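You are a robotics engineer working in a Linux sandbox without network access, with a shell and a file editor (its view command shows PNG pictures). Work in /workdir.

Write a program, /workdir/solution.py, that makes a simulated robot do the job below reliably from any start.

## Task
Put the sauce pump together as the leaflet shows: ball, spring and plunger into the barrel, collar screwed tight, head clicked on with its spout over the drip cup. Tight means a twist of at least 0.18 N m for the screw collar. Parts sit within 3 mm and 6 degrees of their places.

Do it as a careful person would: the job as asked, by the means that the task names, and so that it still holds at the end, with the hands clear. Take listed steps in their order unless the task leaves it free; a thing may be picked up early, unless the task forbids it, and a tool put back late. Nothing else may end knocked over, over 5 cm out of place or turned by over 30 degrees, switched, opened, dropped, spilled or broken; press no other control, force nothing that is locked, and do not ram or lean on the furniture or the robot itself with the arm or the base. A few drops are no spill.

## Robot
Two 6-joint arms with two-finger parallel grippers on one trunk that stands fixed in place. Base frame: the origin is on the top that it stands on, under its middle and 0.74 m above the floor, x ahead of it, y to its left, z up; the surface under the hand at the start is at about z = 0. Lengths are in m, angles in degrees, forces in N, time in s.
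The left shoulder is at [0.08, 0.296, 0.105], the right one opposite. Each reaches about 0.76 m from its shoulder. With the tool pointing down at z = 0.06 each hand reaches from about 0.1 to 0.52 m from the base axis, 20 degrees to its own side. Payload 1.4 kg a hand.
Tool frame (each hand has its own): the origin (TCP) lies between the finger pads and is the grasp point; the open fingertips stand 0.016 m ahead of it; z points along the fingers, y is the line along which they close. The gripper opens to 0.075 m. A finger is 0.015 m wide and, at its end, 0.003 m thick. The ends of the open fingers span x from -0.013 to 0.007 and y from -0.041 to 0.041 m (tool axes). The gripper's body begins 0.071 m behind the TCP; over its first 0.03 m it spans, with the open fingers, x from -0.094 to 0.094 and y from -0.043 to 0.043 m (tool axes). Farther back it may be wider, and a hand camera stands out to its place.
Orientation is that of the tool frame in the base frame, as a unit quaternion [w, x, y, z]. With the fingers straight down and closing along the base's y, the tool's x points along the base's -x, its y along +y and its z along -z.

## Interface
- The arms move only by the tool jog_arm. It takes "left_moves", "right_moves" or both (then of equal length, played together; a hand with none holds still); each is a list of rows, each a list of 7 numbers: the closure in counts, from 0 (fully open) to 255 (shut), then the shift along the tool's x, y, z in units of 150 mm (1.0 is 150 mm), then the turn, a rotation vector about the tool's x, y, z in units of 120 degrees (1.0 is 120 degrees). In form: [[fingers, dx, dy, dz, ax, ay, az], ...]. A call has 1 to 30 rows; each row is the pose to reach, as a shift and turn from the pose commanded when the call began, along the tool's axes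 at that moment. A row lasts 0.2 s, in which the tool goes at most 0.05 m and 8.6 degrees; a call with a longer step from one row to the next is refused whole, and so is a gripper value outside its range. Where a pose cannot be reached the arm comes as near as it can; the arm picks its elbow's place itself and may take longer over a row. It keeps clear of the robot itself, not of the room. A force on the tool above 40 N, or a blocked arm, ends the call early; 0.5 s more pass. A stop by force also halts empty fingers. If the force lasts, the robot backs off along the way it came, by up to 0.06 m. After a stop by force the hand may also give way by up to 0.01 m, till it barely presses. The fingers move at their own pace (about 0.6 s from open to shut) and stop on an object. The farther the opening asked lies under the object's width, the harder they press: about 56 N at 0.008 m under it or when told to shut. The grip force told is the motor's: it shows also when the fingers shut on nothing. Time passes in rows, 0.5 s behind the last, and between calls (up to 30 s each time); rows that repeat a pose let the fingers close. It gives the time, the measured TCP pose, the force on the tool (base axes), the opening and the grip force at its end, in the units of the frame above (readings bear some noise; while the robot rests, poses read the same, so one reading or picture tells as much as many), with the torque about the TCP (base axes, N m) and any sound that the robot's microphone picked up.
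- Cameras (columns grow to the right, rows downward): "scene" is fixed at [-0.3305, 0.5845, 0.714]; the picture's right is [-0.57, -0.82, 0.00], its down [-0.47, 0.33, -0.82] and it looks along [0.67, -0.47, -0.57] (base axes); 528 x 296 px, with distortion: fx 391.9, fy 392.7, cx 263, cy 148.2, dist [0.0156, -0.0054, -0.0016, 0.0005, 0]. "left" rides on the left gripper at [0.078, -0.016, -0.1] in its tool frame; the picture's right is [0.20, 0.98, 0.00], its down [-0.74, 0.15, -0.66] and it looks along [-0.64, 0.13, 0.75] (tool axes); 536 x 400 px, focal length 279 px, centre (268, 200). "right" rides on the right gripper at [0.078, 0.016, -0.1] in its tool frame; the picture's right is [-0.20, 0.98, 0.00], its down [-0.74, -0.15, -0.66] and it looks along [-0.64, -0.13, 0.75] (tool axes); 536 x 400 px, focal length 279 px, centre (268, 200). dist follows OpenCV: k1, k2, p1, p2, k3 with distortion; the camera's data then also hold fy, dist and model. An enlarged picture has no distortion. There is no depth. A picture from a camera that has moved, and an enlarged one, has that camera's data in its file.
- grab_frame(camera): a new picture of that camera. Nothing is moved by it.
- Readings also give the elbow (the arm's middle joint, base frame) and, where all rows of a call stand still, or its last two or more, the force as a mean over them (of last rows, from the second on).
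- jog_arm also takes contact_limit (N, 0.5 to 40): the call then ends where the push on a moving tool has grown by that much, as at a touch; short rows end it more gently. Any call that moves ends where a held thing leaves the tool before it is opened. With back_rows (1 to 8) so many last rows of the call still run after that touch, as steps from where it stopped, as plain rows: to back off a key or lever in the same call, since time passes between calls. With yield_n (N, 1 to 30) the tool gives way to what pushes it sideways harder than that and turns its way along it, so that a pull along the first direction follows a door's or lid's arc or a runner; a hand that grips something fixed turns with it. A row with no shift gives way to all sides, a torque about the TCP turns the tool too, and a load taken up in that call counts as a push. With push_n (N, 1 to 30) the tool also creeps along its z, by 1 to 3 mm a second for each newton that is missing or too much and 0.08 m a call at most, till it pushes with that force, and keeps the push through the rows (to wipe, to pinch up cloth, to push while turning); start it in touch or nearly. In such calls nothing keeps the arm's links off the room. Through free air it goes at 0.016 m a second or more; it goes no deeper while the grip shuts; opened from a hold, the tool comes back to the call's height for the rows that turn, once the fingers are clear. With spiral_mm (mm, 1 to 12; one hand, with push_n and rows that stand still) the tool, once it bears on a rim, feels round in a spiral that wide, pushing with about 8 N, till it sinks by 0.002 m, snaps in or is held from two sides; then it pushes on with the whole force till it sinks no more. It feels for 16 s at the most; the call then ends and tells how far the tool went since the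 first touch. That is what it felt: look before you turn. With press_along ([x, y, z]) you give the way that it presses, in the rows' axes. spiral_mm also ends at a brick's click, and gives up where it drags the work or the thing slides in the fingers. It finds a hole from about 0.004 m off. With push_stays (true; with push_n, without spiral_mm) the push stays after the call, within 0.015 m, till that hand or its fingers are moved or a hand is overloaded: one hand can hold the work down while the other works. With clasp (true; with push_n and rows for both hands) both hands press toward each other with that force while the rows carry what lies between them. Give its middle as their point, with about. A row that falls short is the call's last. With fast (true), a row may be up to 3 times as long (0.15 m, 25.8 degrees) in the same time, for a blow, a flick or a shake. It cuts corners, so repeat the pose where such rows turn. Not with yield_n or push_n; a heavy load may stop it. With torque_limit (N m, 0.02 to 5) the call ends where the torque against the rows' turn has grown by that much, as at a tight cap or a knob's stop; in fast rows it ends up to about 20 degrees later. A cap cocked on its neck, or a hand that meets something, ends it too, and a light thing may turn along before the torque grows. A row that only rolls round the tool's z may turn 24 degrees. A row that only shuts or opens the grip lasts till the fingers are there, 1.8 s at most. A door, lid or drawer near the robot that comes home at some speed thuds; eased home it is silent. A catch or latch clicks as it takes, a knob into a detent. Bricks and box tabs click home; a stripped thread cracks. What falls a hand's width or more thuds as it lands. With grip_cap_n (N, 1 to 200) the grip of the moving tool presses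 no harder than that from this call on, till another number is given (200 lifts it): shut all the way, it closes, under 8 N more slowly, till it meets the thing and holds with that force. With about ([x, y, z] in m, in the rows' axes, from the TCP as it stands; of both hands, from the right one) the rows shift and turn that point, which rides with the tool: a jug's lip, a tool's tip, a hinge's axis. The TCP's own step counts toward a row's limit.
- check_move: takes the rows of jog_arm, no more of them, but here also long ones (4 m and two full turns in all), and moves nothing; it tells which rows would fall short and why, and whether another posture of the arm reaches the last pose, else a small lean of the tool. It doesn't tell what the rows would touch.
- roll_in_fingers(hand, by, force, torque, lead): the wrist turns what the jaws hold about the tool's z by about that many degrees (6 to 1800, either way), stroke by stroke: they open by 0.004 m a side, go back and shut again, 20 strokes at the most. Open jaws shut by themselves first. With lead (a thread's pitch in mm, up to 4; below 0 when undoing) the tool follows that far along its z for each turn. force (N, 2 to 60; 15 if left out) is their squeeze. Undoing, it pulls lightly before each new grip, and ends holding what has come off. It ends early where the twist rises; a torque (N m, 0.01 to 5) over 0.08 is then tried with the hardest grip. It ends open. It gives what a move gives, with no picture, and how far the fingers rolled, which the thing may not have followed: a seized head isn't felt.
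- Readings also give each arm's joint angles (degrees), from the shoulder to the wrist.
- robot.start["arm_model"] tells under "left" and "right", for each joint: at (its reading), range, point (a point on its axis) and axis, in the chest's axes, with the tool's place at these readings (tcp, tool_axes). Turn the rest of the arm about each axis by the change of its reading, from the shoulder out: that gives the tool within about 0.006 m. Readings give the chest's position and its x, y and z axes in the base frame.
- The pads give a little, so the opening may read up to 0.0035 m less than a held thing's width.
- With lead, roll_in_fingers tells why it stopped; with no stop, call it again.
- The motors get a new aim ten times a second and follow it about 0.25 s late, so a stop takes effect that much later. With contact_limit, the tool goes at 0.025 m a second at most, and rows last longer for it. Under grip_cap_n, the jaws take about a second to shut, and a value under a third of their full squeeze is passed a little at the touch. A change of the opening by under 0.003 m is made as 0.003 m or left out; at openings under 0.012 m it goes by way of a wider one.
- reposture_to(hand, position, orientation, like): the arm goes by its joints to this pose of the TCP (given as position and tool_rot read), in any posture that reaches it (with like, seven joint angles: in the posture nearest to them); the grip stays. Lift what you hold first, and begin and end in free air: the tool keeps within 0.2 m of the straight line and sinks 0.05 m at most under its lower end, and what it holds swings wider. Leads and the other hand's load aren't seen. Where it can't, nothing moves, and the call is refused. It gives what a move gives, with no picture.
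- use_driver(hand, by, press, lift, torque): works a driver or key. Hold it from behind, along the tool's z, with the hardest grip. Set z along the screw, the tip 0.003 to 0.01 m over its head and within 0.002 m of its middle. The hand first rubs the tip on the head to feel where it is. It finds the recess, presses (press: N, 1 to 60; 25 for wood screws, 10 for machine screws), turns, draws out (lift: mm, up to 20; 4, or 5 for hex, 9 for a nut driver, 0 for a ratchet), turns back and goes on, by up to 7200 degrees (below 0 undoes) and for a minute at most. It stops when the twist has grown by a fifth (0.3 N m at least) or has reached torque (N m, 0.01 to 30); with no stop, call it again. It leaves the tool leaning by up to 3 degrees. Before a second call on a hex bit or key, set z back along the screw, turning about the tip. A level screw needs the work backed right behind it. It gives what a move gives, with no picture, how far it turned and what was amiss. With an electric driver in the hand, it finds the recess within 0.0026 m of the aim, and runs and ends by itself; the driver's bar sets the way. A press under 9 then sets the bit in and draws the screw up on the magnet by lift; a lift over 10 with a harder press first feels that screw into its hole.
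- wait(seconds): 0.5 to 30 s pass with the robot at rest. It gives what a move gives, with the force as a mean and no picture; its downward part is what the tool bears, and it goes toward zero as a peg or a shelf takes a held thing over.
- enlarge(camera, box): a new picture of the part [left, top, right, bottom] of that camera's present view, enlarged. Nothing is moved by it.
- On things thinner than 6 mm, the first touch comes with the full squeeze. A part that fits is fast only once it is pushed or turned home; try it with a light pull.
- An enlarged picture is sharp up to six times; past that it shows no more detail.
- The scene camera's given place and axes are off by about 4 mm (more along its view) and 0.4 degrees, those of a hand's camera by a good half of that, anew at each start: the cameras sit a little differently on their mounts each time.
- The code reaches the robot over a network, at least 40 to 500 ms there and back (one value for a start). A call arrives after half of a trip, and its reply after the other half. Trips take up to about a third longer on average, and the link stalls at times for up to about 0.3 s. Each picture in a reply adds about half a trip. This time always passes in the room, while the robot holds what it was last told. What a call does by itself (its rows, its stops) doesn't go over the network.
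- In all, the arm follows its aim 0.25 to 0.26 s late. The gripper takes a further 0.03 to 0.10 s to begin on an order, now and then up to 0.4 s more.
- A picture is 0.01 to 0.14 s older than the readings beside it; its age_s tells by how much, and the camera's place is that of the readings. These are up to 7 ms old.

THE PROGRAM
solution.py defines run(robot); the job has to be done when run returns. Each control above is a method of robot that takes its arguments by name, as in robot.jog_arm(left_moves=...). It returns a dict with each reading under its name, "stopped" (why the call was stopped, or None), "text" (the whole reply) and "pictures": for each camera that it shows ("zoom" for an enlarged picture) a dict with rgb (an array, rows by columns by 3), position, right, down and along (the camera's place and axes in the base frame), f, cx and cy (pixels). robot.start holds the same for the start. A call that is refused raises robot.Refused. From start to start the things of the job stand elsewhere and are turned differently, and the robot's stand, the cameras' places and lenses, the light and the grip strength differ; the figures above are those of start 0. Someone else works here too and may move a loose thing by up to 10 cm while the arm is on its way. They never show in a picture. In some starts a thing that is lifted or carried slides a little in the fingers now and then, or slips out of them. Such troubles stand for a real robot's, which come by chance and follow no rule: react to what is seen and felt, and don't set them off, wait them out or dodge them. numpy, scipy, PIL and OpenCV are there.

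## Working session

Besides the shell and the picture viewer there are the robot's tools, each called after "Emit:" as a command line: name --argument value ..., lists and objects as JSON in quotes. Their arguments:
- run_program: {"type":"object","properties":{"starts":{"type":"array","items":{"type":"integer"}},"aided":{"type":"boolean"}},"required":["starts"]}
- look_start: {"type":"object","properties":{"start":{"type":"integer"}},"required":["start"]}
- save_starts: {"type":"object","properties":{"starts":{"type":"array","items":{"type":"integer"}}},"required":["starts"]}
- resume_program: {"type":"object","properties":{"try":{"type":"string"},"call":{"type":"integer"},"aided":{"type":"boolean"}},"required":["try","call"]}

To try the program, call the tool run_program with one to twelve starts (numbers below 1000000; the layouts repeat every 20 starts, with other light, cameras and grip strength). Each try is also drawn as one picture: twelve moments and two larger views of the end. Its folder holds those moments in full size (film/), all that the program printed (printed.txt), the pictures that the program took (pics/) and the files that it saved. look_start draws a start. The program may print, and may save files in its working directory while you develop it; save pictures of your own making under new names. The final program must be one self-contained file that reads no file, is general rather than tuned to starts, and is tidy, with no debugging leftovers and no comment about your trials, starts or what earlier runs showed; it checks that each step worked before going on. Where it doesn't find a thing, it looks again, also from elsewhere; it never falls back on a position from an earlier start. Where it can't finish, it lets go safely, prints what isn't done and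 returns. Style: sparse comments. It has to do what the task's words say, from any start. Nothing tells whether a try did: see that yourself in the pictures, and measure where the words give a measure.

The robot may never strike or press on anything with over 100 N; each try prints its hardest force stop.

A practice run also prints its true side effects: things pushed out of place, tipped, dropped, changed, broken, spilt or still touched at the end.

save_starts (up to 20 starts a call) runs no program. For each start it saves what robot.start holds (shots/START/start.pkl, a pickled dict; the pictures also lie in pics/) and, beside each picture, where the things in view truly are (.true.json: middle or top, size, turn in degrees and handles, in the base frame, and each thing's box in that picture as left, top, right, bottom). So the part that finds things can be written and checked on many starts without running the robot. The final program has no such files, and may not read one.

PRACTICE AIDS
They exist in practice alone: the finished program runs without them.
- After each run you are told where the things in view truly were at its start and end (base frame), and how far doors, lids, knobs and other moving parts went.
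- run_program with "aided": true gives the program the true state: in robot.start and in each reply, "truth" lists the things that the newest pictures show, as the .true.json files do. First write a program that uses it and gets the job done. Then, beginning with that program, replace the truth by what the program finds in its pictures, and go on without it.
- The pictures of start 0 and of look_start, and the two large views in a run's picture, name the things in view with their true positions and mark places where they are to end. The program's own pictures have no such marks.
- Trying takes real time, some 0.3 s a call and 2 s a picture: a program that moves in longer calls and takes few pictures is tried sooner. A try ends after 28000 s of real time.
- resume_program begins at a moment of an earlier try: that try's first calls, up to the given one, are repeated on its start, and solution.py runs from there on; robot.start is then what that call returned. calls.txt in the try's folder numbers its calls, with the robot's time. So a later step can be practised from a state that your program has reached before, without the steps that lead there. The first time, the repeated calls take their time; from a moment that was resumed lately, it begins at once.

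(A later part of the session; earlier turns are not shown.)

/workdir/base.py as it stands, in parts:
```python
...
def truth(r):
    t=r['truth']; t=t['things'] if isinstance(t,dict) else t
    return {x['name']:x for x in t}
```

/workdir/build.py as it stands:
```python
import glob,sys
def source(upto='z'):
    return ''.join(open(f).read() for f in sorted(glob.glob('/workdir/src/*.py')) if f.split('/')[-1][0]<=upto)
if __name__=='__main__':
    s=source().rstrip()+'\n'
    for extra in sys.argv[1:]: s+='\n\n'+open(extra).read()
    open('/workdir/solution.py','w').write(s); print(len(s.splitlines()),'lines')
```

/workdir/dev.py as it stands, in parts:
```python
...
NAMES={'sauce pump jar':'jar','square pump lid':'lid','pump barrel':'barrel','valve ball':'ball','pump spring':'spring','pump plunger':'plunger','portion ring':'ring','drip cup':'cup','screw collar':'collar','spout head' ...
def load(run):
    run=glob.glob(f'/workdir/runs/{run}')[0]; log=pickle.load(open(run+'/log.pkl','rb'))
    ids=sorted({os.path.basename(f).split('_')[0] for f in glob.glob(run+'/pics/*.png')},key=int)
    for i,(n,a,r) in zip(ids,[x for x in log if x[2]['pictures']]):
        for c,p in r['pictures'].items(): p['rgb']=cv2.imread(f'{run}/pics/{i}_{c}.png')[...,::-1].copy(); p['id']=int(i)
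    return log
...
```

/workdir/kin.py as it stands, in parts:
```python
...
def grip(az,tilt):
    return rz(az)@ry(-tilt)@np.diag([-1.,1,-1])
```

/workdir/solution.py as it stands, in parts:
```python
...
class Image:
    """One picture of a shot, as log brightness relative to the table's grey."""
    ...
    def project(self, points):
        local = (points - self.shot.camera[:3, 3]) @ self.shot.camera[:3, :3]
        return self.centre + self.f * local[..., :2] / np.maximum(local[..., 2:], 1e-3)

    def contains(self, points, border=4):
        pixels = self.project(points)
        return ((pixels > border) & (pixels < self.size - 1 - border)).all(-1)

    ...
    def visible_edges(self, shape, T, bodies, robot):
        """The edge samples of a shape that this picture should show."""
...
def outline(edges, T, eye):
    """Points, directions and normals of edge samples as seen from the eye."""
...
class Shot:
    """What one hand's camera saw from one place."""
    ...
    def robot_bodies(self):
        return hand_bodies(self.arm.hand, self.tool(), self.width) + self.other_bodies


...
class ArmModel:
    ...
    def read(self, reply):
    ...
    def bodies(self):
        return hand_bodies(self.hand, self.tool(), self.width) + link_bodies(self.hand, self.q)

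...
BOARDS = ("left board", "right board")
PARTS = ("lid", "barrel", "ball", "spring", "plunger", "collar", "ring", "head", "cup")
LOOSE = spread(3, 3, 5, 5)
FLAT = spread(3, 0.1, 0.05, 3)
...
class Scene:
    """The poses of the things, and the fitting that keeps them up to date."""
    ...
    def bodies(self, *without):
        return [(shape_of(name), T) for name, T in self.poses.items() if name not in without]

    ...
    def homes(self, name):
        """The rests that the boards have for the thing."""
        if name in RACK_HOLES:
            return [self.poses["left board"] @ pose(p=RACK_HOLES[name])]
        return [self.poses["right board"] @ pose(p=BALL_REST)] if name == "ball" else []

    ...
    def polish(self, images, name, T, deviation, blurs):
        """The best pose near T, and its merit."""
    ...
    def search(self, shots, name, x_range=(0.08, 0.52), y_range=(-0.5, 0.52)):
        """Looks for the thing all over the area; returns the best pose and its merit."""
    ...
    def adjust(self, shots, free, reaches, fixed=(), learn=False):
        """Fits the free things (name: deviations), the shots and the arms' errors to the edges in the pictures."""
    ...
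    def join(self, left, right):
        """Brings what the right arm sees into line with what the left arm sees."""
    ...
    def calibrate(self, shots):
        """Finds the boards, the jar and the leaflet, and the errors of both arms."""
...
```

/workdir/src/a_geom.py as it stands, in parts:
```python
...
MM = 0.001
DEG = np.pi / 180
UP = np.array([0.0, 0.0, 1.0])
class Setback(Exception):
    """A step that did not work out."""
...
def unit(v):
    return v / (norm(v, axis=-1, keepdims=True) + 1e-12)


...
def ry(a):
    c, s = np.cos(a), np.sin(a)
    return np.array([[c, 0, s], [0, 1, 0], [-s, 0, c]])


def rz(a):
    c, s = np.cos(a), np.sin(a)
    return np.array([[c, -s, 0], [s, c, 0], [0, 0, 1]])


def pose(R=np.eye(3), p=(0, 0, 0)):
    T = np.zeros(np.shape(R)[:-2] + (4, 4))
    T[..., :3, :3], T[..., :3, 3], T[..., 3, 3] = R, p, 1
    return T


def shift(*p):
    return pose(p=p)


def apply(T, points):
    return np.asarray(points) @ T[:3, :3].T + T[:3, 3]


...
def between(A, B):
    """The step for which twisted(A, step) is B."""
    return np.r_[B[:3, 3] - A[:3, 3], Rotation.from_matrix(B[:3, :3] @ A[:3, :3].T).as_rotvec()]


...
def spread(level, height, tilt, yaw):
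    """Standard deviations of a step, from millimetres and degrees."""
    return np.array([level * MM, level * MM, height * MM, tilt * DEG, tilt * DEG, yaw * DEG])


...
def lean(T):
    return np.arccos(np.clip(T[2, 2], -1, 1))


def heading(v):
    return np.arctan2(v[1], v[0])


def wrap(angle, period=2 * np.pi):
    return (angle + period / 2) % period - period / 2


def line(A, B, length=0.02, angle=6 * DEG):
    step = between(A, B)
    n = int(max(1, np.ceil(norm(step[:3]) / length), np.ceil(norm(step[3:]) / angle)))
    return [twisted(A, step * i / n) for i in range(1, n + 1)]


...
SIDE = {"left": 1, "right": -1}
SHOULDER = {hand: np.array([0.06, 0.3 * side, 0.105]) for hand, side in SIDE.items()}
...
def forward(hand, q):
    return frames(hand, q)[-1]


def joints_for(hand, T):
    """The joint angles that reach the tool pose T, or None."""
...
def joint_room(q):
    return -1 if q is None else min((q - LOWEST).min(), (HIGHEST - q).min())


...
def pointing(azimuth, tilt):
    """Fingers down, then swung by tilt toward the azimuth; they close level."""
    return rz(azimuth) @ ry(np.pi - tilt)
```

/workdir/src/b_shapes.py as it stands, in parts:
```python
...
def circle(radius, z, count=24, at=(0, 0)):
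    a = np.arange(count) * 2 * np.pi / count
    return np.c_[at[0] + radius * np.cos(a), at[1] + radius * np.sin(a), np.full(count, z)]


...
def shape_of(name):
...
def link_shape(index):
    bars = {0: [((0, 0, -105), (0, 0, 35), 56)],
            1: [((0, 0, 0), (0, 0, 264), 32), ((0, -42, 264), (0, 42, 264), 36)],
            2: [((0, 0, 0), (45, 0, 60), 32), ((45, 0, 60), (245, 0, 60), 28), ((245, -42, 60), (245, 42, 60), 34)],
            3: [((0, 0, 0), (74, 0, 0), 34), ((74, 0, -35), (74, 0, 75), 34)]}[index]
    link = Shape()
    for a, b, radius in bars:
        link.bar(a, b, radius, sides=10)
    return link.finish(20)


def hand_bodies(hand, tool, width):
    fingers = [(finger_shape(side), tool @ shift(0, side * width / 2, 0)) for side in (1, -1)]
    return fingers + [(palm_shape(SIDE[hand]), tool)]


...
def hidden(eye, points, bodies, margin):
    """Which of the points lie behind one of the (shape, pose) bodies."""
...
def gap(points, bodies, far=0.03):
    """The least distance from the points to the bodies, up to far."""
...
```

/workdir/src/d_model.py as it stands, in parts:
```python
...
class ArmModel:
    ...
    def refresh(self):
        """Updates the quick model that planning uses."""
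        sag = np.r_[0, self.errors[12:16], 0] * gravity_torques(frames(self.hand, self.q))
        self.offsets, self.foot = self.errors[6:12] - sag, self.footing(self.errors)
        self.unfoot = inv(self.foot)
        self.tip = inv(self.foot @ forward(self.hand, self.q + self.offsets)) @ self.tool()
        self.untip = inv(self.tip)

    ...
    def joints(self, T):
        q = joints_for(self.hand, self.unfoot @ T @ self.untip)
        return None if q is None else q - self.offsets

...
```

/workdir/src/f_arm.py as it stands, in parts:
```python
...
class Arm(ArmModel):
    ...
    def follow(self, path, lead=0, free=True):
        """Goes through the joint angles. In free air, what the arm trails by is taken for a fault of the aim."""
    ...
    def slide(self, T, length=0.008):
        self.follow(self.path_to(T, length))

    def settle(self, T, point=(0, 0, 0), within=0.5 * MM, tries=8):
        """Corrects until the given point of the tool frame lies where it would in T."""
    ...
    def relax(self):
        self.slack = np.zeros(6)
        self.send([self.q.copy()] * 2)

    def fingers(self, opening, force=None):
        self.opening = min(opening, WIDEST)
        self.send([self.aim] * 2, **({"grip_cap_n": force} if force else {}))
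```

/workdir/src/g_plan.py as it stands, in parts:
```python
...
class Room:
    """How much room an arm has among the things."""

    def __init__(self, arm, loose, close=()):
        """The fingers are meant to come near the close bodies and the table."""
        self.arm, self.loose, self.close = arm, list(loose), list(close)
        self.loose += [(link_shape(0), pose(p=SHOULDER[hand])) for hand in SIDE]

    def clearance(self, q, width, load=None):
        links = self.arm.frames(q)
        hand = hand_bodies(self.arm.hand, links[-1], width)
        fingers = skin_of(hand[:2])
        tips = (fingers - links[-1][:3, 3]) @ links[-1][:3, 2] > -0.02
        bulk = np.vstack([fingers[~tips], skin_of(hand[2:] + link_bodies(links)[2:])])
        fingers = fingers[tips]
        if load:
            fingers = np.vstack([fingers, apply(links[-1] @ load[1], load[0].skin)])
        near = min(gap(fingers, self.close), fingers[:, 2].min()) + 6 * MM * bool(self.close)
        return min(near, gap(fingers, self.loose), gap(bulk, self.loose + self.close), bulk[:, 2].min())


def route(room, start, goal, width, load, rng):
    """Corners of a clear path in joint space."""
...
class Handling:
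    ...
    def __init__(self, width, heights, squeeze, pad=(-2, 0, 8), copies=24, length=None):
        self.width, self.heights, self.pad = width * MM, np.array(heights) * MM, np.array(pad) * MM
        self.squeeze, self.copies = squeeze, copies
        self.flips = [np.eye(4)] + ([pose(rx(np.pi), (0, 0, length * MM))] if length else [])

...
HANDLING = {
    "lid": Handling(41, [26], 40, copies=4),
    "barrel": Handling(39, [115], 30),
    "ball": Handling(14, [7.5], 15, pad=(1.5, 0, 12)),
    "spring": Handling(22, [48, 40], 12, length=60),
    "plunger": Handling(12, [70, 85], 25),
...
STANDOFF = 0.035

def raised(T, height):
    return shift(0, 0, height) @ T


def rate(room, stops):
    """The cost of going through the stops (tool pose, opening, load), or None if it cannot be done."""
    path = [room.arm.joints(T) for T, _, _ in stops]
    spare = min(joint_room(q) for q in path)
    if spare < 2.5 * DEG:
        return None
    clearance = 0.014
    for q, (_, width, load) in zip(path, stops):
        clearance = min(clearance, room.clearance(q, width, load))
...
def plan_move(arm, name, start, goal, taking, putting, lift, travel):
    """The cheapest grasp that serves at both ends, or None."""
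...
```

View /workdir/v/a.png

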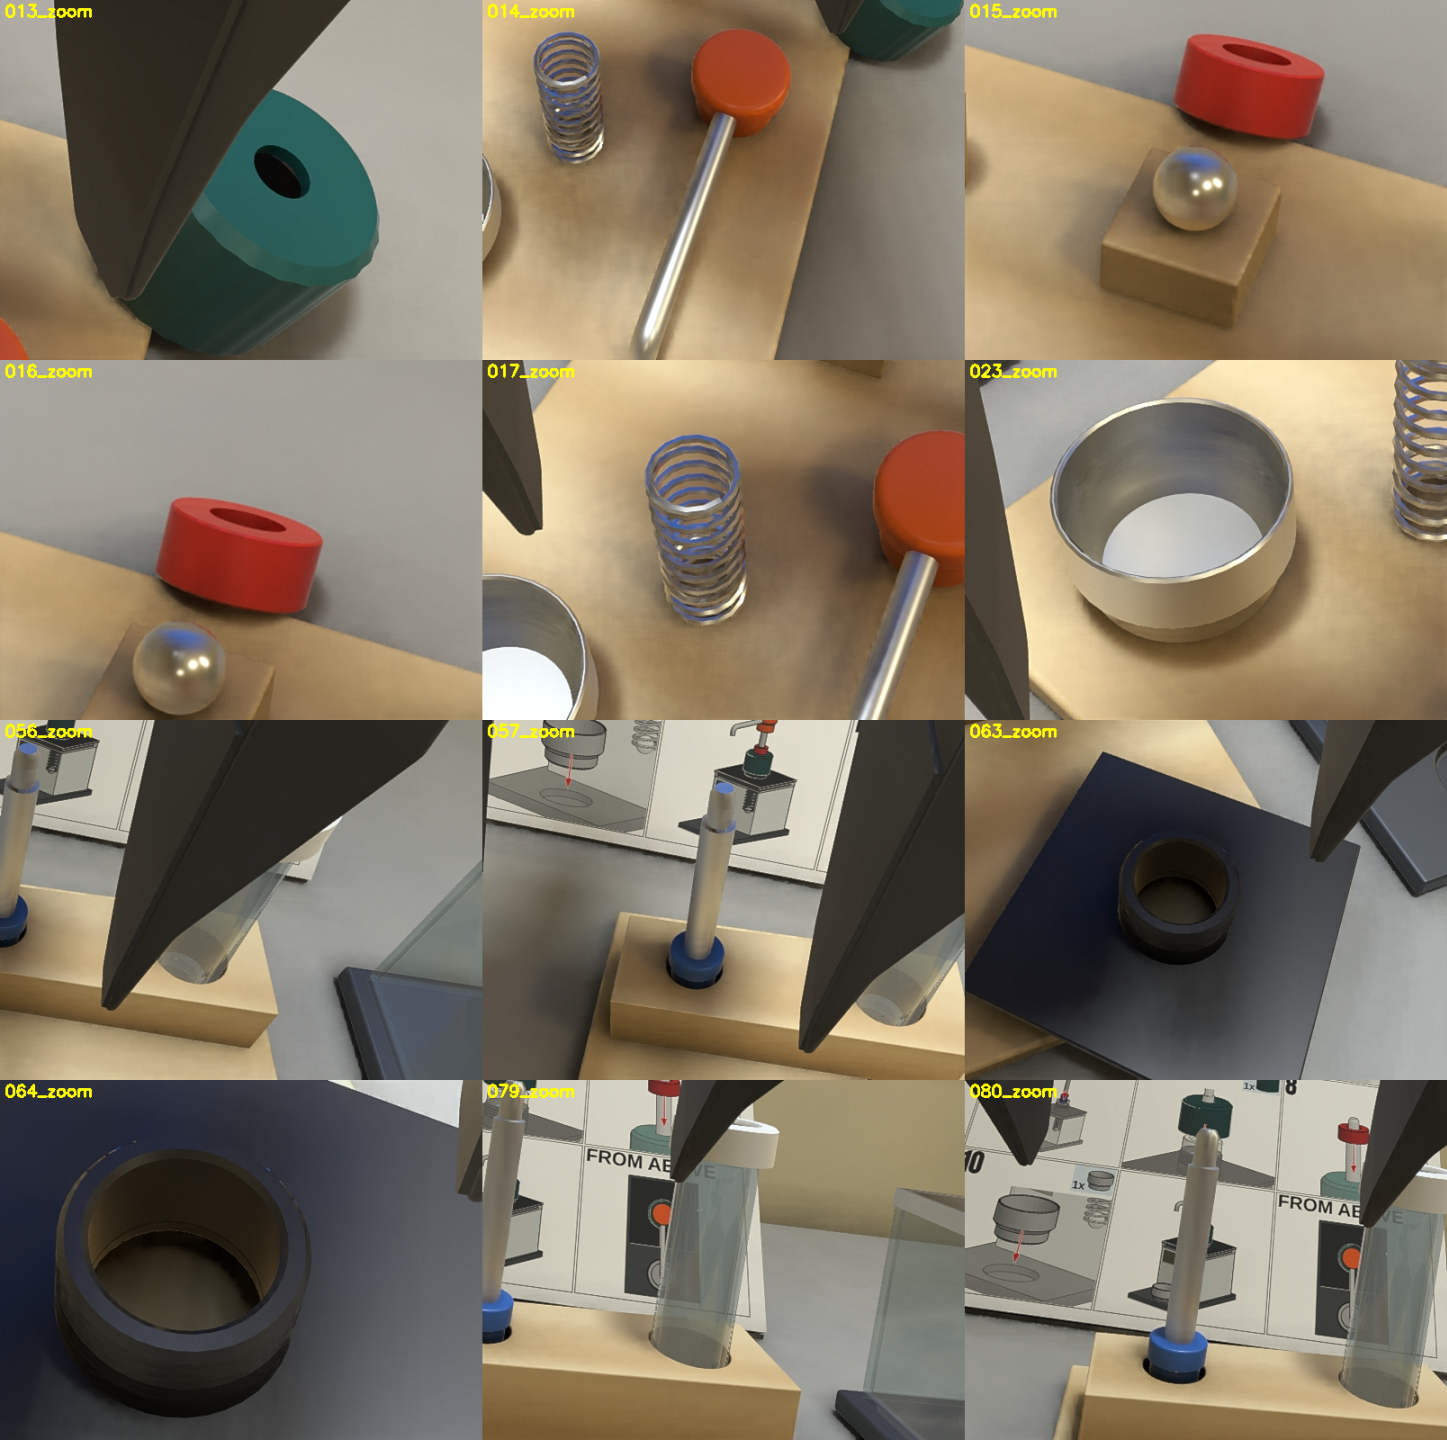

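```bash
cd /workdir; cat > u13.py <<'E'
from dev import *
import json
for k in range(20):
    t={}
    for n,a,r in pickle.load(open(glob.glob(f'runs/00[67]_start{k}')[0]+'/log.pkl','rb')):
        for x in r.get('truth',[]): t[x['name']]=x
    print(k,'jar',t['sauce pump jar']['centre'][:2],t['sauce pump jar']['yaw'],'L',t['left pump board']['centre'][1],'R',t['right pump board']['centre'][1],'|',[(n[:12],x['centre'][:2],x.get('size')) for n,x in t.items() if n not in NAMES],'|',[(NAMES[n],x['tilt']) for n,x in t.items() if n in NAMES and x['tilt']>5])
c=json.load(open('start0/pics/000_scene.json'))
d=np.array(c['along'])+np.array(c['right'])*(392-263)/392+np.array(c['down'])*(255-148)/392
p=np.array(c['position']); print(p-d*p[2]/d[2])
E
python3 u13.py; python3 u2.py 13 2 3 9
```

```text
0 jar [0.219, 0.043] -82.0 L 0.254 R -0.14 | [('napkin', [0.399, -0.529], None)] | [('spring', 90)]
1 jar [0.28, -0.059] -97.0 L 0.139 R -0.243 | [('napkin', [0.399, -0.629], None)] | [('barrel', 88), ('spring', 90), ('ring', 35), ('cup', 24)]
2 jar [0.285, 0.071] -90.0 L 0.24 R -0.14 | [('napkin', [0.399, -0.529], None)] | [('cup', 25)]
3 jar [0.28, -0.057] -97.0 L 0.14 R -0.24 | [('napkin', [0.399, -0.629], None)] | [('spring', 90), ('ring', 29), ('cup', 22)]
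4 jar [0.242, -0.048] -89.0 L 0.14 R -0.237 | [('napkin', [0.399, -0.629], None)] | [('lid', 8), ('spring', 90)]
5 jar [0.207, 0.05] -95.0 L 0.239 R -0.14 | [('napkin', [0.399, -0.529], None)] | [('lid', 8), ('barrel', 88), ('ring', 30), ('cup', 23)]
6 jar [0.304, 0.016] -91.0 L 0.189 R -0.207 | [('napkin', [0.399, -0.579], None)] | [('barrel', 88)]
7 jar [0.214, -0.012] 87.0 L 0.19 R -0.19 | [('napkin', [0.349, -0.579], None)] | [('lid', 6), ('ring', 25)]
8 jar [0.319, -0.059] -93.0 L 0.14 R -0.24 | [('napkin', [0.399, -0.629], None)] | [('lid', 6), ('barrel', 88)]
9 jar [0.269, 0.049] -91.0 L 0.233 R -0.14 | [('napkin', [0.349, -0.529], None)] | [('ring', 34)]
10 jar [0.289, 0.132] -90.0 L 0.34 R -0.041 | [('napkin', [0.349, -0.429], None)] | [('barrel', 21), ('ring', 32), ('cup', 24)]
11 jar [0.317, 0.022] -92.0 L 0.19 R -0.199 | [('napkin', [0.399, -0.579], None)] | []
12 jar [0.255, 0.0] -90.0 L 0.19 R -0.19 | [('napkin', [0.349, -0.579], None)] | []
13 jar [0.308, 0.053] -89.0 L 0.242 R -0.14 | [('napkin', [0.399, -0.529], None)] | [('ring', 33), ('collar', 17)]
14 jar [0.28, 0.048] 100.0 L 0.245 R -0.14 | [('napkin', [0.399, -0.529], None)] | [('spring', 90)]
15 jar [0.253, 0.103] 93.0 L 0.282 R -0.09 | [('napkin', [0.399, -0.479], None)] | [('barrel', 88), ('ring', 28)]
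16 jar [0.276, 0.095] -91.0 L 0.296 R -0.09 | [('napkin', [0.349, -0.479], None)] | [('barrel', 22)]
17 jar [0.236, 0.044] -94.0 L 0.239 R -0.14 | [('napkin', [0.349, -0.529], None)] | [('spring', 90)]
18 jar [0.25, 0.14] -83.0 L 0.34 R -0.04 | [('napkin', [0.349, -0.429], None)] | [('spring', 90)]
19 jar [0.263, 0.068] -92.0 L 0.256 R -0.14 | [('napkin', [0.349, -0.529], None)] | [('ring', 29), ('cup', 20)]
[-0.01  0.    0.  ]
13 g [-1.43  0.06] 0.2| ring 0.6/3d m0.51 s0.7
2 g [-0.09 -0.96] 0.0|
3 g [-1.7   0.03] 0.2| cup 1.5/3d m0.28 s0.6 spri 2.3 m0.22 s0.5
9 g [ 0.8 -1.5] -0.1| ring 1.0/5d m0.47 s0.6 ball 0.5 m0.28 s0.4
```

```bash
cd /workdir; tail -32 runs/006_start0/solution.py; head -20 runs/006_start0/calls.txt; cat runs/009_start13/printed.txt | tail -12; ls -la --time-style=full-iso runs/006_start*/printed.txt runs/006_start0/solution.py | awk '{print $7,$9}'
```

```text
                D=T0@P; rows.append([s.fingers,*(D[:3,3]/.15),*(Rot.from_matrix(D[:3,:3]).as_rotvec()/rad(120))])
            r=s.robot.jog_arm(**{s.hand+'_moves':[[float(x) for x in w] for w in rows]},**k); s.read(r); T0=inv(P)
            if r['stopped']: break
        return r
    def line(s,T,step=.03,turn=7,hold=0,**k):
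        D=inv(s.T)@T; v=Rot.from_matrix(D[:3,:3]).as_rotvec()
        n=int(max(1,np.ceil(np.linalg.norm(D[:3,3])/step),np.ceil(np.linalg.norm(v)/rad(turn))))
        return s.play([s.T@pose(rot(v*i/n),D[:3,3]*i/n) for i in range(1,n+1)]+[T]*hold,**k)
    def err(s,T):
        return np.round(np.r_[(s.T[:3,3]-T[:3,3])*1000,np.degrees(Rot.from_matrix(s.T[:3,:3]@T[:3,:3].T).as_rotvec())],1)
    def grab(s): return s.robot.grab_frame(camera=s.hand)
    def zoom_at(s,p,size,cam=None):
        c=cam['pictures']; c=c[list(c)[0]]; v=np.array(p)-c['position']; z=v@c['along']
        u=c['cx']+c['f']*(v@c['right'])/z; w=c['cy']+c['f']*(v@c['down'])/z; h=c['f']*size/z/2
        H,W=c['rgb'].shape[:2]
        try: return s.robot.enlarge(camera=list(cam['pictures'])[0],box=[int(max(0,u-h*1.3)),int(max(0,w-h)),int(min(W,u+h*1.3)),int(min(H,w+h))])
        except s.robot.Refused as e: print('refused',e)
def truth(r):
    t=r['truth']; t=t['things'] if isinstance(t,dict) else t
    return {x['name']:x for x in t}
SURVEY=[(0,.30,.19,0,10),(28,.31,.19,0,10),(52,.31,.19,0,10),(68,.17,.167,0,3),(32,.17,.167,0,3),(-20,.17,.167,0,3),(10,.24,.2,45,28)]
def run(robot):
    robot=Log(robot); L=Arm(robot,'left'); R=Arm(robot,'right')
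    try:
        for A in (L,R):
            A.line(pose(grip(0,rad(13)),(*A.T[:2,3],.19)))
        for A,s in ((L,-1),(R,1)):
            for phi,r,z,az,tilt in SURVEY:
                T=pose(grip(s*rad(phi+az),rad(tilt)),(*(BASE[A.hand][:2]+r*np.array([np.cos(rad(phi)),s*np.sin(rad(phi))])),z))
                q0=A.q; q1=ik(A.hand,T); n=int(np.degrees(np.abs(q1-q0).max())/6)+2
                rr=A.play([fk(A.hand,q0+(q1-q0)*i/n) for i in range(1,n+1)]); print(rr['stopped'],A.err(T),np.degrees(margin(A.hand,T)).round(1)); A.grab()
    finally: robot.save()
1 1.2 s jog_arm
2 2.5 s jog_arm
3 4.1 s jog_arm
4 4.2 s grab_frame
5 6.3 s jog_arm
6 6.5 s grab_frame
7 8.5 s jog_arm
8 8.7 s grab_frame
9 10.7 s jog_arm
10 10.9 s grab_frame
11 13.3 s jog_arm
12 13.6 s grab_frame
13 16.4 s jog_arm
14 16.6 s grab_frame
15 19.4 s jog_arm
16 19.6 s grab_frame
17 20.9 s jog_arm
18 21.1 s grab_frame
19 23.1 s jog_arm
20 23.3 s grab_frame
-11 [ 451.6 -330.9   16.6] [-2.6  0.1 15.1] None
-14 [ 451.5 -330.8   16.4] [-3.1 -0.2 16.8] None
-17 [ 451.4 -331.1   16.3] [-3.5  1.1 18.8] None
-20 [ 451.3 -331.    16.1] [-4.6 -0.1 18.6] None
-23 [ 451.3 -331.1   15.7] [-5.2 -0.1 20.7] None
-26 [ 451.3 -330.8   15.5] [-6.8  0.4 21.1] None
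[ 448.  -330.8   34.8] [-3.7  1.  -2.1]
[ 452.7 -331.    18.1] [0.9 0.  1.1] stopped in row 12 (right hand): the force on the tool changed by as much as was asked; the commanded pose now lies on the row's line, as far along as the tool got
[ 452.6 -330.9   18. ] [-0.6  0.4  0.1]
[ 452.8 -330.8   17.1] [ 0.1  0.3 11. ] None [('stopped', None), ('time', 73.6), ("right joints allow a turn about the tool's z of", [120.0, -110.0]), ('truth', [{'name': 'sauce pump jar', 'centre': [0.308, 0.053, 0.054], 'size': [0.125, 0.2, 0.108], 'yaw': -89.0, 'tilt': 0, 'foot_top_z': [0.0, 0.108]}, {'name': 'square pump lid', 'centre': [0.225, 0.214, 0.026], 'size': [0.114, 0.114, 0.034], 'yaw': 46.0, 'tilt': 0, 'foot_top_z': [0.009, 0.043]}, {'name': 'pump barrel', 'centre': [0.377, 0.202, 0.071], 'size': [0.039, 0.037, 0.119], 'yaw': -89.0, 'tilt': 0, 'foot_top_z': [0.011, 0.13]}, {'name': 'valve ball', 'centre': [0.395, -0.14, 0.027], 'size': [0.014, 0.014, 0.014], 'yaw': -90.0, 'tilt': 0, 'foot_top_z': [0.02, 0.034]}, {'name': 'pump spring', 'centre': [0.295, -0.132, 0.039], 'size': [0.023, 0.022, 0.06], 'yaw': -116.0, 'tilt': 0, 'foot_top_z': [0.009, 0.069]}, {'name': 'pump plunger', 'centre': [0.375, 0.286, 0.078], 'size': [0.023, 0.023, 0.113], 'yaw': -89.0, 'tilt': 0, 'foot_top_z': [0.021, 0.134]}, {'name': 'portion ring', 'centre': [0.437, -0.137, 0.012], 'size': [0.026, 0.025, 0.012], 'yaw': -93.0, 'tilt': 33, 'foot_top_z': [0.0, 0.024]}, {'name': 'drip cup', 'centre': [0.243, -0.1, 0.024], 'size': [0.052, 0.049, 0.03], 'yaw': -90.0, 'tilt': 0, 'foot_top_z': [0.009, 0.039]}, {'name': 'screw collar', 'centre': [0.406, -0.234, 0.025], 'size': [0.053, 0.05, 0.036], 'yaw': 48.0, 'tilt': 17, 'foot_top_z': [-0.003, 0.053]}, {'name': 'spout head', 'centre': [0.29, -0.185, 0.022], 'size':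 [0.038, 0.127, 0.028], 'yaw': -90.0, 'tilt': 3, 'foot_top_z': [0.004, 0.039]}, {'name': 'left pump board', 'centre': [0.316, 0.242, 0.02], 'size': [0.17, 0.23, 0.039], 'yaw': -89.0, 'tilt': 0, 'foot_top_z': [0.0, 0.039]}, {'name': 'sauce pump leaflet', 'centre': [0.581, 0.319, 0.133], 'size': [0.42, 0.193, 0.265], 'yaw': -94.0, 'tilt': 0, 'foot_top_z': [0.0, 0.265]}, {'name': 'napkin', 'centre': [0.399, -0.529, 0.021], 'corners': [[0.255, -0.554, 0.014], [0.465, -0.612, 0.001], [0.52, -0.515, 0.001], [0.344, -0.44, 0.006]], 'top_z': 0.067, 'own_corners': [[0.52, -0.515, 0.001], [0.462, -0.596, 0.001], [0.266, -0.547, 0.001], [0.421, -0.435, 0.015]], 'lies_open': 0.26}, {'name': 'right pump board', 'centre': [0.315, -0.14, 0.016], 'size': [0.17, 0.23, 0.031], 'yaw': -90.0, 'tilt': 0, 'foot_top_z': [0.0, 0.031]}])]
[ 452.8 -330.8   17.1] [-1.  -0.2 10.1]
[ 445.4 -330.    20.6] [-3.1  0.1 -1.2]
17:58:04.104152482 runs/006_start0/printed.txt
17:57:09.512063883 runs/006_start0/solution.py
17:58:30.078802917 runs/006_start1/printed.txt
17:58:30.119086907 runs/006_start2/printed.txt
17:58:01.738571092 runs/006_start3/printed.txt
17:58:31.566572518 runs/006_start4/printed.txt
17:58:06.690571328 runs/006_start5/printed.txt
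17:58:30.302572457 runs/006_start6/printed.txt
17:57:59.866571002 runs/006_start7/printed.txt
17:58:56.510573710 runs/006_start8/printed.txt
17:59:02.930574017 runs/006_start9/printed.txt
```

```bash
cd /workdir; python3 - <<'E'
import re
s=open('src/a_geom.py').read()
s=s.replace('''def line(A, B,''','''def raised(T, height):
    return shift(0, 0, height) @ T


def turned_like(T, other, period=0):
    """T turned about its own axis, by whole periods if any, so as to be most like the other pose."""
    M = T[:3, :3].T @ other[:3, :3]
    angle = np.arctan2(M[1, 0] - M[0, 1], M[0, 0] + M[1, 1])
    return T @ pose(rz(angle - wrap(angle, period) if period else angle))


def line(A, B,''')
open('src/a_geom.py','w').write(s)
s=open('src/g_plan.py').read()
s=s.replace('''def raised(T, height):
    return shift(0, 0, height) @ T


''','')
s=s.replace('''    def __init__(self, arm, loose, close=()):
        """The fingers are meant to come near the close bodies and the table."""
        self.arm, self.loose, self.close = arm, list(loose), list(close)
        self.loose += [(link_shape(0), pose(p=SHOULDER[hand])) for hand in SIDE]
''','''    def __init__(self, arm, loose, close=(), other_arm=()):
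        """The fingers are meant to come near the close bodies and the table."""
        self.arm, self.loose, self.close, self.other_arm = arm, list(loose), list(close), list(other_arm)
        self.loose += [(link_shape(0), pose(p=SHOULDER[hand])) for hand in SIDE] + [(link_shape("mast"), np.eye(4))]
''')
s=s.replace('''        return min(near, gap(fingers, self.loose), gap(bulk, self.loose + self.close), bulk[:, 2].min())
''','''        apart = gap(np.vstack([fingers, bulk]), self.other_arm, 0.045) - 0.015
        return min(near, apart, gap(fingers, self.loose), gap(bulk, self.loose + self.close), bulk[:, 2].min())
''')
s=s.replace("self.squeeze, self.copies = squeeze, copies","self.squeeze, self.copies, self.period = squeeze, copies, 2 * np.pi / copies * (copies < 24)")
open('src/g_plan.py','w').write(s)
s=open('src/b_shapes.py').read()
s=s.replace('''((74, 0, -35), (74, 0, 75), 34)]}[index]''','''((74, 0, -35), (74, 0, 75), 34)],
            "mast": [((-10, 0, 0), (-10, 0, 60), 48), ((-10, 0, 60), (-60, 0, 600), 25)]}[index]''')
open('src/b_shapes.py','w').write(s)
E
cat > src/h_bench.py <<'E'
# ---------------------------------------------------------------- looking and getting about

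# Bearing toward the middle, reach, height, twist and tilt of a hand.
PARKED = (-8, 0.19, 0.2, 0, 20)
SURVEY = [(-10, 0.25, 0.19, -40, 10), (10, 0.17, 0.18, -40, 10), (32, 0.17, 0.17, 0, 3), (60, 0.17, 0.18, -40, 10),
          (68, 0.17, 0.17, 0, 3), (55, 0.25, 0.23, -35, 32), (50, 0.31, 0.19, 15, 10), (25, 0.3, 0.19, 0, 10),
          (20, 0.24, 0.23, 40, 32)]


def station(hand, bearing, reach, height, twist, tilt):
    bearing, twist = -SIDE[hand] * bearing * DEG, -SIDE[hand] * twist * DEG
    place = SHOULDER[hand] * [1, 1, 0] + rz(bearing) @ (reach, 0, height)
    return joints_for(hand, pose(pointing(bearing + twist, tilt * DEG), place))


def joint_steps(corners, step=4 * DEG):
    return [q for a, b in zip(corners, corners[1:]) for q in np.linspace(a, b, int(abs(b - a).max() / step) + 2)[1:]]


class Bench:
    """Both arms among the things."""

    def __init__(self, robot):
        self.robot, self.scene = robot, Scene()
        self.arms = [Arm(robot, hand) for hand in SIDE]

    def other(self, arm):
        return self.arms[1 - self.arms.index(arm)]

    def points(self, name, low=-1, high=1):
        """Points on a thing, between two heights of its own."""
        skin = shape_of(name).skin
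        return apply(self.scene.poses[name], skin[(skin[:, 2] >= low) & (skin[:, 2] <= high)])

    def shoot(self, arm, *regions):
        """Takes a picture, and an enlargement of each set of points."""
        shot = Shot(arm, self.other(arm), self.robot.grab_frame(camera=arm.hand)["pictures"][arm.hand])
        wide = shot.images[0]
        for points in regions:
            pixels = wide.project(points[wide.contains(points)])
            if len(pixels):
                size = wide.size * np.clip(((np.ptp(pixels, axis=0) + 24) / wide.size).max(), 1 / 6, 1)
                corner = np.clip((pixels.min(0) + pixels.max(0) - size) / 2, 0, wide.size - size)
                if size[0] < 0.7 * wide.size[0]:
                    reply = self.robot.enlarge(camera=arm.hand, box=[int(v) for v in (*corner, *(corner + size))])
                    shot.images.append(Image(shot, reply["pictures"]["zoom"]))
        return shot

    def room(self, arm, close=(), without=(), alone=False):
        without = (*without, arm.held)
        near = [(shape_of(name), T) for name, T in self.scene.poses.items() if name in close and name not in without]
        return Room(arm, self.scene.bodies(*close, *without), near, [] if alone else self.other(arm).bodies())

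    def travel(self, arm, q, close=()):
        arm.refresh()
        load = arm.held and (shape_of(arm.held), arm.grip)
        if abs(q - arm.q).max() > 1.5 * DEG:
            corners = route(self.room(arm, close), arm.q, q, arm.width, load, self.scene.rng)
            arm.follow(joint_steps(corners, 3 * DEG if load else 4.5 * DEG))

    def park(self, arm):
        self.travel(arm, station(arm.hand, *PARKED))

    def survey(self):
        """Pictures of the whole bench, from high above the things."""
        shots = []
        for arm in self.arms:
            arm.follow(joint_steps([arm.q, joints_for(arm.hand, pose(pointing(0, 13 * DEG), (*arm.reading[:2, 3], 0.19)))]))
        for arm in self.arms:
            for place in SURVEY:
                arm.follow(joint_steps([arm.q, station(arm.hand, *place)]))
                shots.append(self.shoot(arm))
            arm.follow(joint_steps([arm.q, station(arm.hand, *PARKED)]))
        return shots

    def viewpoint(self, arm, points, subjects, dip, unlike=()):
        """Joint angles from which the camera sees the points well, and not along the given directions."""
        middle = (points.min(0) + points.max(0)) / 2
        bearing, options = heading(middle - SHOULDER[arm.hand]), []
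        points = points[::1 + len(points) // 60]
        screens = self.scene.bodies(*subjects) + self.other(arm).bodies()
        for turn, down, distance, aside in itertools.product(np.arange(-45, 46, 15) * DEG, np.arange(10, 80, 13) * DEG,
                                                             (0.15, 0.18, 0.22), (5 * DEG, 20 * DEG)):
            view = rz(bearing + turn) @ ry(down)[:, 0]
            R = pointing(bearing + turn, 49 * DEG - down - aside)
            tool = pose(R, middle - distance * view - R @ arm.mount[:3, 3])
            q = arm.joints(tool)
            if joint_room(q) > 4 * DEG:
                camera = tool @ arm.mount
                local = apply(inv(camera), points)
                unseen = (abs(local[:, :2]) > local[:, 2:] * (0.9, 0.66)).any(1)
                unseen |= hidden(camera[:3, 3], points, screens + hand_bodies(arm.hand, tool, arm.width), 3 * MM)
                alike = max(((view @ direction) ** 2 for direction in unlike), default=0)
                options.append((distance / 0.1 + abs(down - dip) + 0.3 * abs(turn) + 3 * unseen.mean() + 1.5 * alike, q))
        room = self.room(arm)
        for _, q in sorted(options, key=lambda option: option[0]):
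            if room.clearance(q, arm.width) > 0.018:
                return q
        raise Setback(f"the {arm.hand} camera finds no place to look from")


E
cat > src/i_job.py <<'E'
# ---------------------------------------------------------------- the job

class Place:
    """Where a part goes: its host, its place on the host, how far above that it is let go and lined up."""

    def __init__(self, host, offset, drop, hover):
        self.host, self.offset, self.drop, self.hover = host, pose(p=np.array(offset) * MM), drop * MM, hover * MM


PLACES = {
    "lid": Place("jar", (0, 0, 98.7), 0, 17),
    "barrel": Place("lid", (0, 0, -71), 0, 111),
    "ball": Place("barrel", (0, 0, 3), 112, 124),
    "spring": Place("barrel", (0, 0, 15), 72, 110),
    "plunger": Place("barrel", (0, 0, 72), 0, 53),
    "collar": Place("barrel", (0, 0, 90), 0, 104),
    "ring": Place("collar", (0, 0, 36), 0, 68),
    "head": Place("plunger", (0, 0, 99), 0, 20),
    "cup": Place("jar", (0, -101, 8), 0, 14),
}
IN_HAND = spread(2.5, 2.5, 3, 3)
SETTLED = spread(0.8, 0.5, 0.4, 0.5)
HOMES = {"lid": (0, 0.52), "barrel": (0, 0.52), "plunger": (0, 0.52)}


class Job(Bench):
    def __init__(self, robot):
        super().__init__(robot)
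        self.built = ["jar"]

    def find_everything(self):
        scene, shots = self.scene, self.survey()
        scene.calibrate(shots)
        for name in ("lid", "plunger", "collar", "head", "ring", "ball", "barrel", "cup", "spring"):
            if name in ("plunger", "ball"):
                images = [shot.images[0] for shot in shots]
                scene.poses[name] = scene.polish(images, name, scene.homes(name)[0], spread(2, 1, 2, 2), (3, 2, 1.5))[0]
            else:
                scene.poses[name] = scene.search(shots, name, y_range=HOMES.get(name, (-0.5, 0.15)))[0]
        scene.adjust(shots, {name: LOOSE if name in PARTS else FLAT for name in scene.poses if name != "leaflet"},
                     (2, 1.5, 1, 1), learn=True)
        scene.adjust(shots, {"leaflet": FLAT}, (4, 3, 2))

    def seat(self, name):
        """The pose in which the part belongs."""
        place = PLACES[name]
        T = self.scene.poses[place.host] @ place.offset
        return pose(rz(heading(self.scene.poses["jar"][:3, 0])), T[:3, 3])

    def plan(self, name):
        place, moves = PLACES[name], []
        for arm in self.arms:
            arm.refresh()
            taking = self.room(arm, (name, *BOARDS), alone=True)
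            putting = self.room(arm, self.built, (name,), alone=True)
            moves.append(plan_move(arm, name, self.scene.poses[name], raised(self.seat(name), place.drop),
                                   taking, putting, 0.045, place.hover - place.drop))
        if not any(moves):
            raise Setback(f"no grasp serves for the {name}")
        return min(filter(None, moves), key=lambda move: move.cost)

    def take(self, name, move):
        arm, scene, handling = move.arm, self.scene, HANDLING[name]
        scene.poses[name] = move.start
        self.park(self.other(arm))
        arm.fingers(move.opening)
        self.travel(arm, arm.joints(raised(move.start @ move.take, STANDOFF)), (name, *BOARDS))
        shot = self.shoot(arm, self.points(name))
        scene.adjust([shot], {name: spread(2, 0.7, 2, 3)}, (4, 3, 2, 1.5, 1, 0.7), fixed=(*BOARDS, "jar"))
        grasp = turned_like(scene.poses[name], move.start, handling.period) @ move.take
        arm.settle(raised(grasp, STANDOFF), within=1.5 * MM)
        arm.slide(raised(grasp, 4 * MM))
        arm.settle(grasp, within=0.8 * MM)
        arm.fingers(0, handling.squeeze)
        if abs(arm.width - handling.width) > 5 * MM:
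            raise Setback(f"the fingers missed the {name}")
        arm.held, arm.grip = name, inv(arm.tool()) @ scene.poses[name]
        arm.slide(raised(arm.tool(), 0.045), 0.004)

    def sight(self, arm, name, reaches):
        """Measures the held part against the pump with both cameras."""
        scene, host = self.scene, PLACES[name].host
        scene.poses[name] = arm.tool() @ arm.grip
        shots = [self.shoot(each, self.joint_region(name)) for each in self.arms]
        free = {name: IN_HAND, "jar": FLAT, **{part: SETTLED for part in self.built if part not in ("jar", "ball", "spring")}}
        scene.adjust(shots, free, reaches, fixed=BOARDS)
        arm.grip = inv(arm.tool()) @ scene.poses[name]

    def joint_region(self, name):
        """Points round the part's lower end and what lies beneath it."""
        low = self.points(name, high=0.03)
        return np.vstack([low, low - 0.025 * UP])

    def put(self, name, move):
        arm, place, handling = move.arm, PLACES[name], HANDLING[name]
        watcher, planned = self.other(arm), move.goal @ move.put

        def tool_at(height):
            return raised(turned_like(self.seat(name), planned @ arm.grip, handling.period), height) @ inv(arm.grip)

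        self.travel(arm, arm.joints(tool_at(place.hover + 4 * MM)), self.built)
        self.scene.poses[name] = arm.tool() @ arm.grip
        own_view = unit(self.scene.poses[name][:3, 3] - (arm.tool() @ arm.mount)[:3, 3])
        self.travel(watcher, self.viewpoint(watcher, self.joint_region(name), (name, *self.built), 22 * DEG, [own_view]))
        self.sight(arm, name, (6, 4, 3, 2, 1.5, 1, 0.7, 0.5))
        arm.settle(tool_at(place.hover - 3 * MM), arm.grip[:3, 3])
        self.sight(arm, name, (2, 1.5, 1, 0.7, 0.5))
        arm.settle(tool_at(place.hover - 3 * MM), arm.grip[:3, 3], 0.35 * MM)
        short = self.lower(arm, tool_at, place.hover - 3 * MM, place.drop)
        self.scene.poses[name] = arm.tool() @ arm.grip
        self.sight(arm, name, (2, 1.5, 1, 0.7, 0.5))
        self.let_go(arm, place.hover - place.drop)
        self.scene.poses[name] = raised(self.scene.poses[name], -place.drop)
        self.built.append(name)

    def lower(self, arm, tool_at, start, end):
        """Goes straight down until something is in the way; returns the height reached."""
        for height in np.arange(start - 4 * MM, end - 8 * MM * (end == 0) - 1e-6, -4 * MM):
            arm.follow([arm.joints(tool_at(height + h)) for h in (2 * MM, 0)], free=False)
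            reached = arm.tool()[2, 3] - tool_at(0)[2, 3]
            if reached - height > 5 * MM:
                break
        return reached

    def let_go(self, arm, rise):
        arm.relax()
        arm.fingers(arm.width + 0.011)
        arm.held = None
        arm.slide(raised(arm.tool(), max(rise, STANDOFF)))
E
cat > x_dev.py <<'E'
# ---- development harness
import pickle, time, base64, traceback, zlib
NAMES={'sauce pump jar':'jar','square pump lid':'lid','pump barrel':'barrel','valve ball':'ball','pump spring':'spring','pump plunger':'plunger','portion ring':'ring','drip cup':'cup','screw collar':'collar','spout head':'head','left pump board':'left board','right pump board':'right board','sauce pump leaflet':'leaflet'}
np.set_printoptions(precision=1,suppress=True,linewidth=220)
class Log:
    def __init__(s,robot,n0=0): s.r=robot; s.start=robot.start; s.Refused=robot.Refused; s.truth={}; s.n=n0; s.items=[('start',{},s.strip(robot.start))]; s.f=open('log.txt','w'); s.time=0
    def strip(s,r):
        r=dict(r); r['pictures']={c:{k:v for k,v in p.items() if k!='rgb'} for c,p in r.get('pictures',{}).items()}
        for x in r.get('truth',[]):
            if x['name'] in NAMES: s.truth[NAMES[x['name']]]=x
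        s.time=r.get('time',0); return r
    def __getattr__(s,n):
        def f(**k):
            s.n+=1
            try: r=getattr(s.r,n)(**k)
            except s.Refused as e: s.items.append((n,k,{'refused':str(e),'pictures':{}})); raise
            s.items.append((n,k,s.strip(r))); return r
        return f
    def say(s,*a): print(f'[{s.n}]',*a,file=s.f,flush=True)
    def save(s): pickle.dump(s.items,open('log.pkl','wb'))
LOG=None
def say(*a): LOG.say(*a)
def dev_draw(image,poses,names):
    im=image.rgb[...,::-1].copy()
    for n in names:
        e=image.visible_edges(shape_of(n),poses[n],[(shape_of(k),T) for k,T in poses.items()],image.shot.robot_bodies())
        for u in image.project(outline(e,poses[n],image.shot.camera[:3,3])[0]): cv2.circle(im,(int(u[0]*8),int(u[1]*8)),6,(0,255,0),-1,cv2.LINE_AA,3)
    return im[::-1,::-1].copy()
def vs_truth(scene,n):
    t=LOG.truth.get(n)
    if not t or n not in scene.poses: return ''
    T=scene.poses[n]; return f" err{(apply(T,shape_of(n).middle)-t['centre'])*1000} tilt {np.degrees(lean(T)):.1f}/{t['tilt']}"
_adjust=Scene.adjust
def adjust_(self,shots,free,*a,**k):
    before=dict(self.poses); r=_adjust(self,shots,free,*a,**k)
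    if len(shots)<=4 or k.get('learn'):
        say('adjust',[s.arm.hand[0] for s in shots],' | '.join(f"{n} s{self.support[n][0]:.2f}/{self.support[n][1]:.0f} d{between(before[n],self.poses[n])[:3]*1000}{vs_truth(self,n)}" for n in free))
    if len(shots)<=4:
        ims=[cv2.resize(dev_draw(i,self.poses,[*free,*k.get('fixed',())]),(536,400)) for s in shots for i in s.images]
        cv2.imwrite(f'fit{LOG.n:04d}.jpg',np.hstack(ims))
    return r
Scene.adjust=adjust_
_send=Arm.send
def send_(self,aims,**k):
    try: return _send(self,aims,**k)
    finally:
        say(self.hand[0],len(aims),'at',self.tool()[:3,3]*1000,'lag',between(forward(self.hand,aims[-1]),self.reading)*[1e3,1e3,1e3,57,57,57],'F',self.force,'M',self.torque*10,'w %.1f g %.0f'%(self.width*1000,self.reply[self.hand+'_grip_force']),k or '',self.reply['stopped'] or '',{k:v for k,v in self.reply.items() if 'sound' in k or 'heard' in k} or '')
        LOG.items[-1][1]['aim']=aims[-1]
Arm.send=send_
def checkpoint(job,tag):
    st=dict(n=LOG.n,tag=tag,truth=LOG.truth,job={k:v for k,v in job.__dict__.items() if k not in('robot','scene','arms','shots')},scene=job.scene.__dict__,arms=[{k:v for k,v in a.__dict__.items() if k not in('robot','reply')} for a in job.arms])
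    pickle.dump(st,open(f'state_{LOG.n:04d}_{tag}.pkl','wb')); LOG.save(); say('=====',tag,'t=%.0f cpu=%.0f'%(LOG.time,time.process_time()))
STATE=None
def make_job(robot):
    global LOG
    if STATE is None:
        LOG=Log(robot); return Job(LOG)
    st=pickle.loads(zlib.decompress(base64.b64decode(STATE))); LOG=Log(robot,st['n']); LOG.truth={**st['truth'],**LOG.truth}
    job=Job.__new__(Job); job.__dict__.update(st['job']); job.robot=LOG; job.scene=Scene(); job.scene.__dict__.update(st['scene']); job.arms=[]
    for d in st['arms']:
        a=Arm.__new__(Arm); a.__dict__.update(d); a.robot=LOG; job.arms.append(a)
    return job
E
cat > x2.py <<'E'
UPTO='plunger'
def run(robot):
    job=make_job(robot)
    try:
        if not job.scene.poses: job.find_everything(); checkpoint(job,'survey')
        for name in PARTS:
            if name in job.built: continue
            move=job.plan(name); say('plan',name,move.arm.hand,'cost %.1f tilt %.0f'%(move.cost,np.degrees(np.arccos(-move.take[2,2]))))
            job.take(name,move); job.put(name,move); job.shoot(job.other(move.arm)); say('truth',LOG.truth.get(name)); checkpoint(job,name)
            if name==UPTO: break
    except Exception: print(traceback.format_exc()[-700:]); say(traceback.format_exc())
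    finally: LOG.save()
E
cat > build.py <<'E'
import glob,sys,base64,zlib
def source(upto='z'):
    return ''.join(open(f).read() for f in sorted(glob.glob('/workdir/src/*.py')) if f.split('/')[-1][0]<=upto)
if __name__=='__main__':
    s=source().rstrip()+'\n'
    for extra in sys.argv[1:]:
        if extra.endswith('.pkl'): s+='\nSTATE=%r\n'%base64.b64encode(zlib.compress(open(extra,'rb').read())); print(extra)
        else: s+='\n\n'+open(extra).read()
    open('/workdir/solution.py','w').write(s); print(len(s.splitlines()),'lines')
E
python3 build.py x_dev.py x2.py; python3 -c "import solution"
```

```text
1531 lines
```

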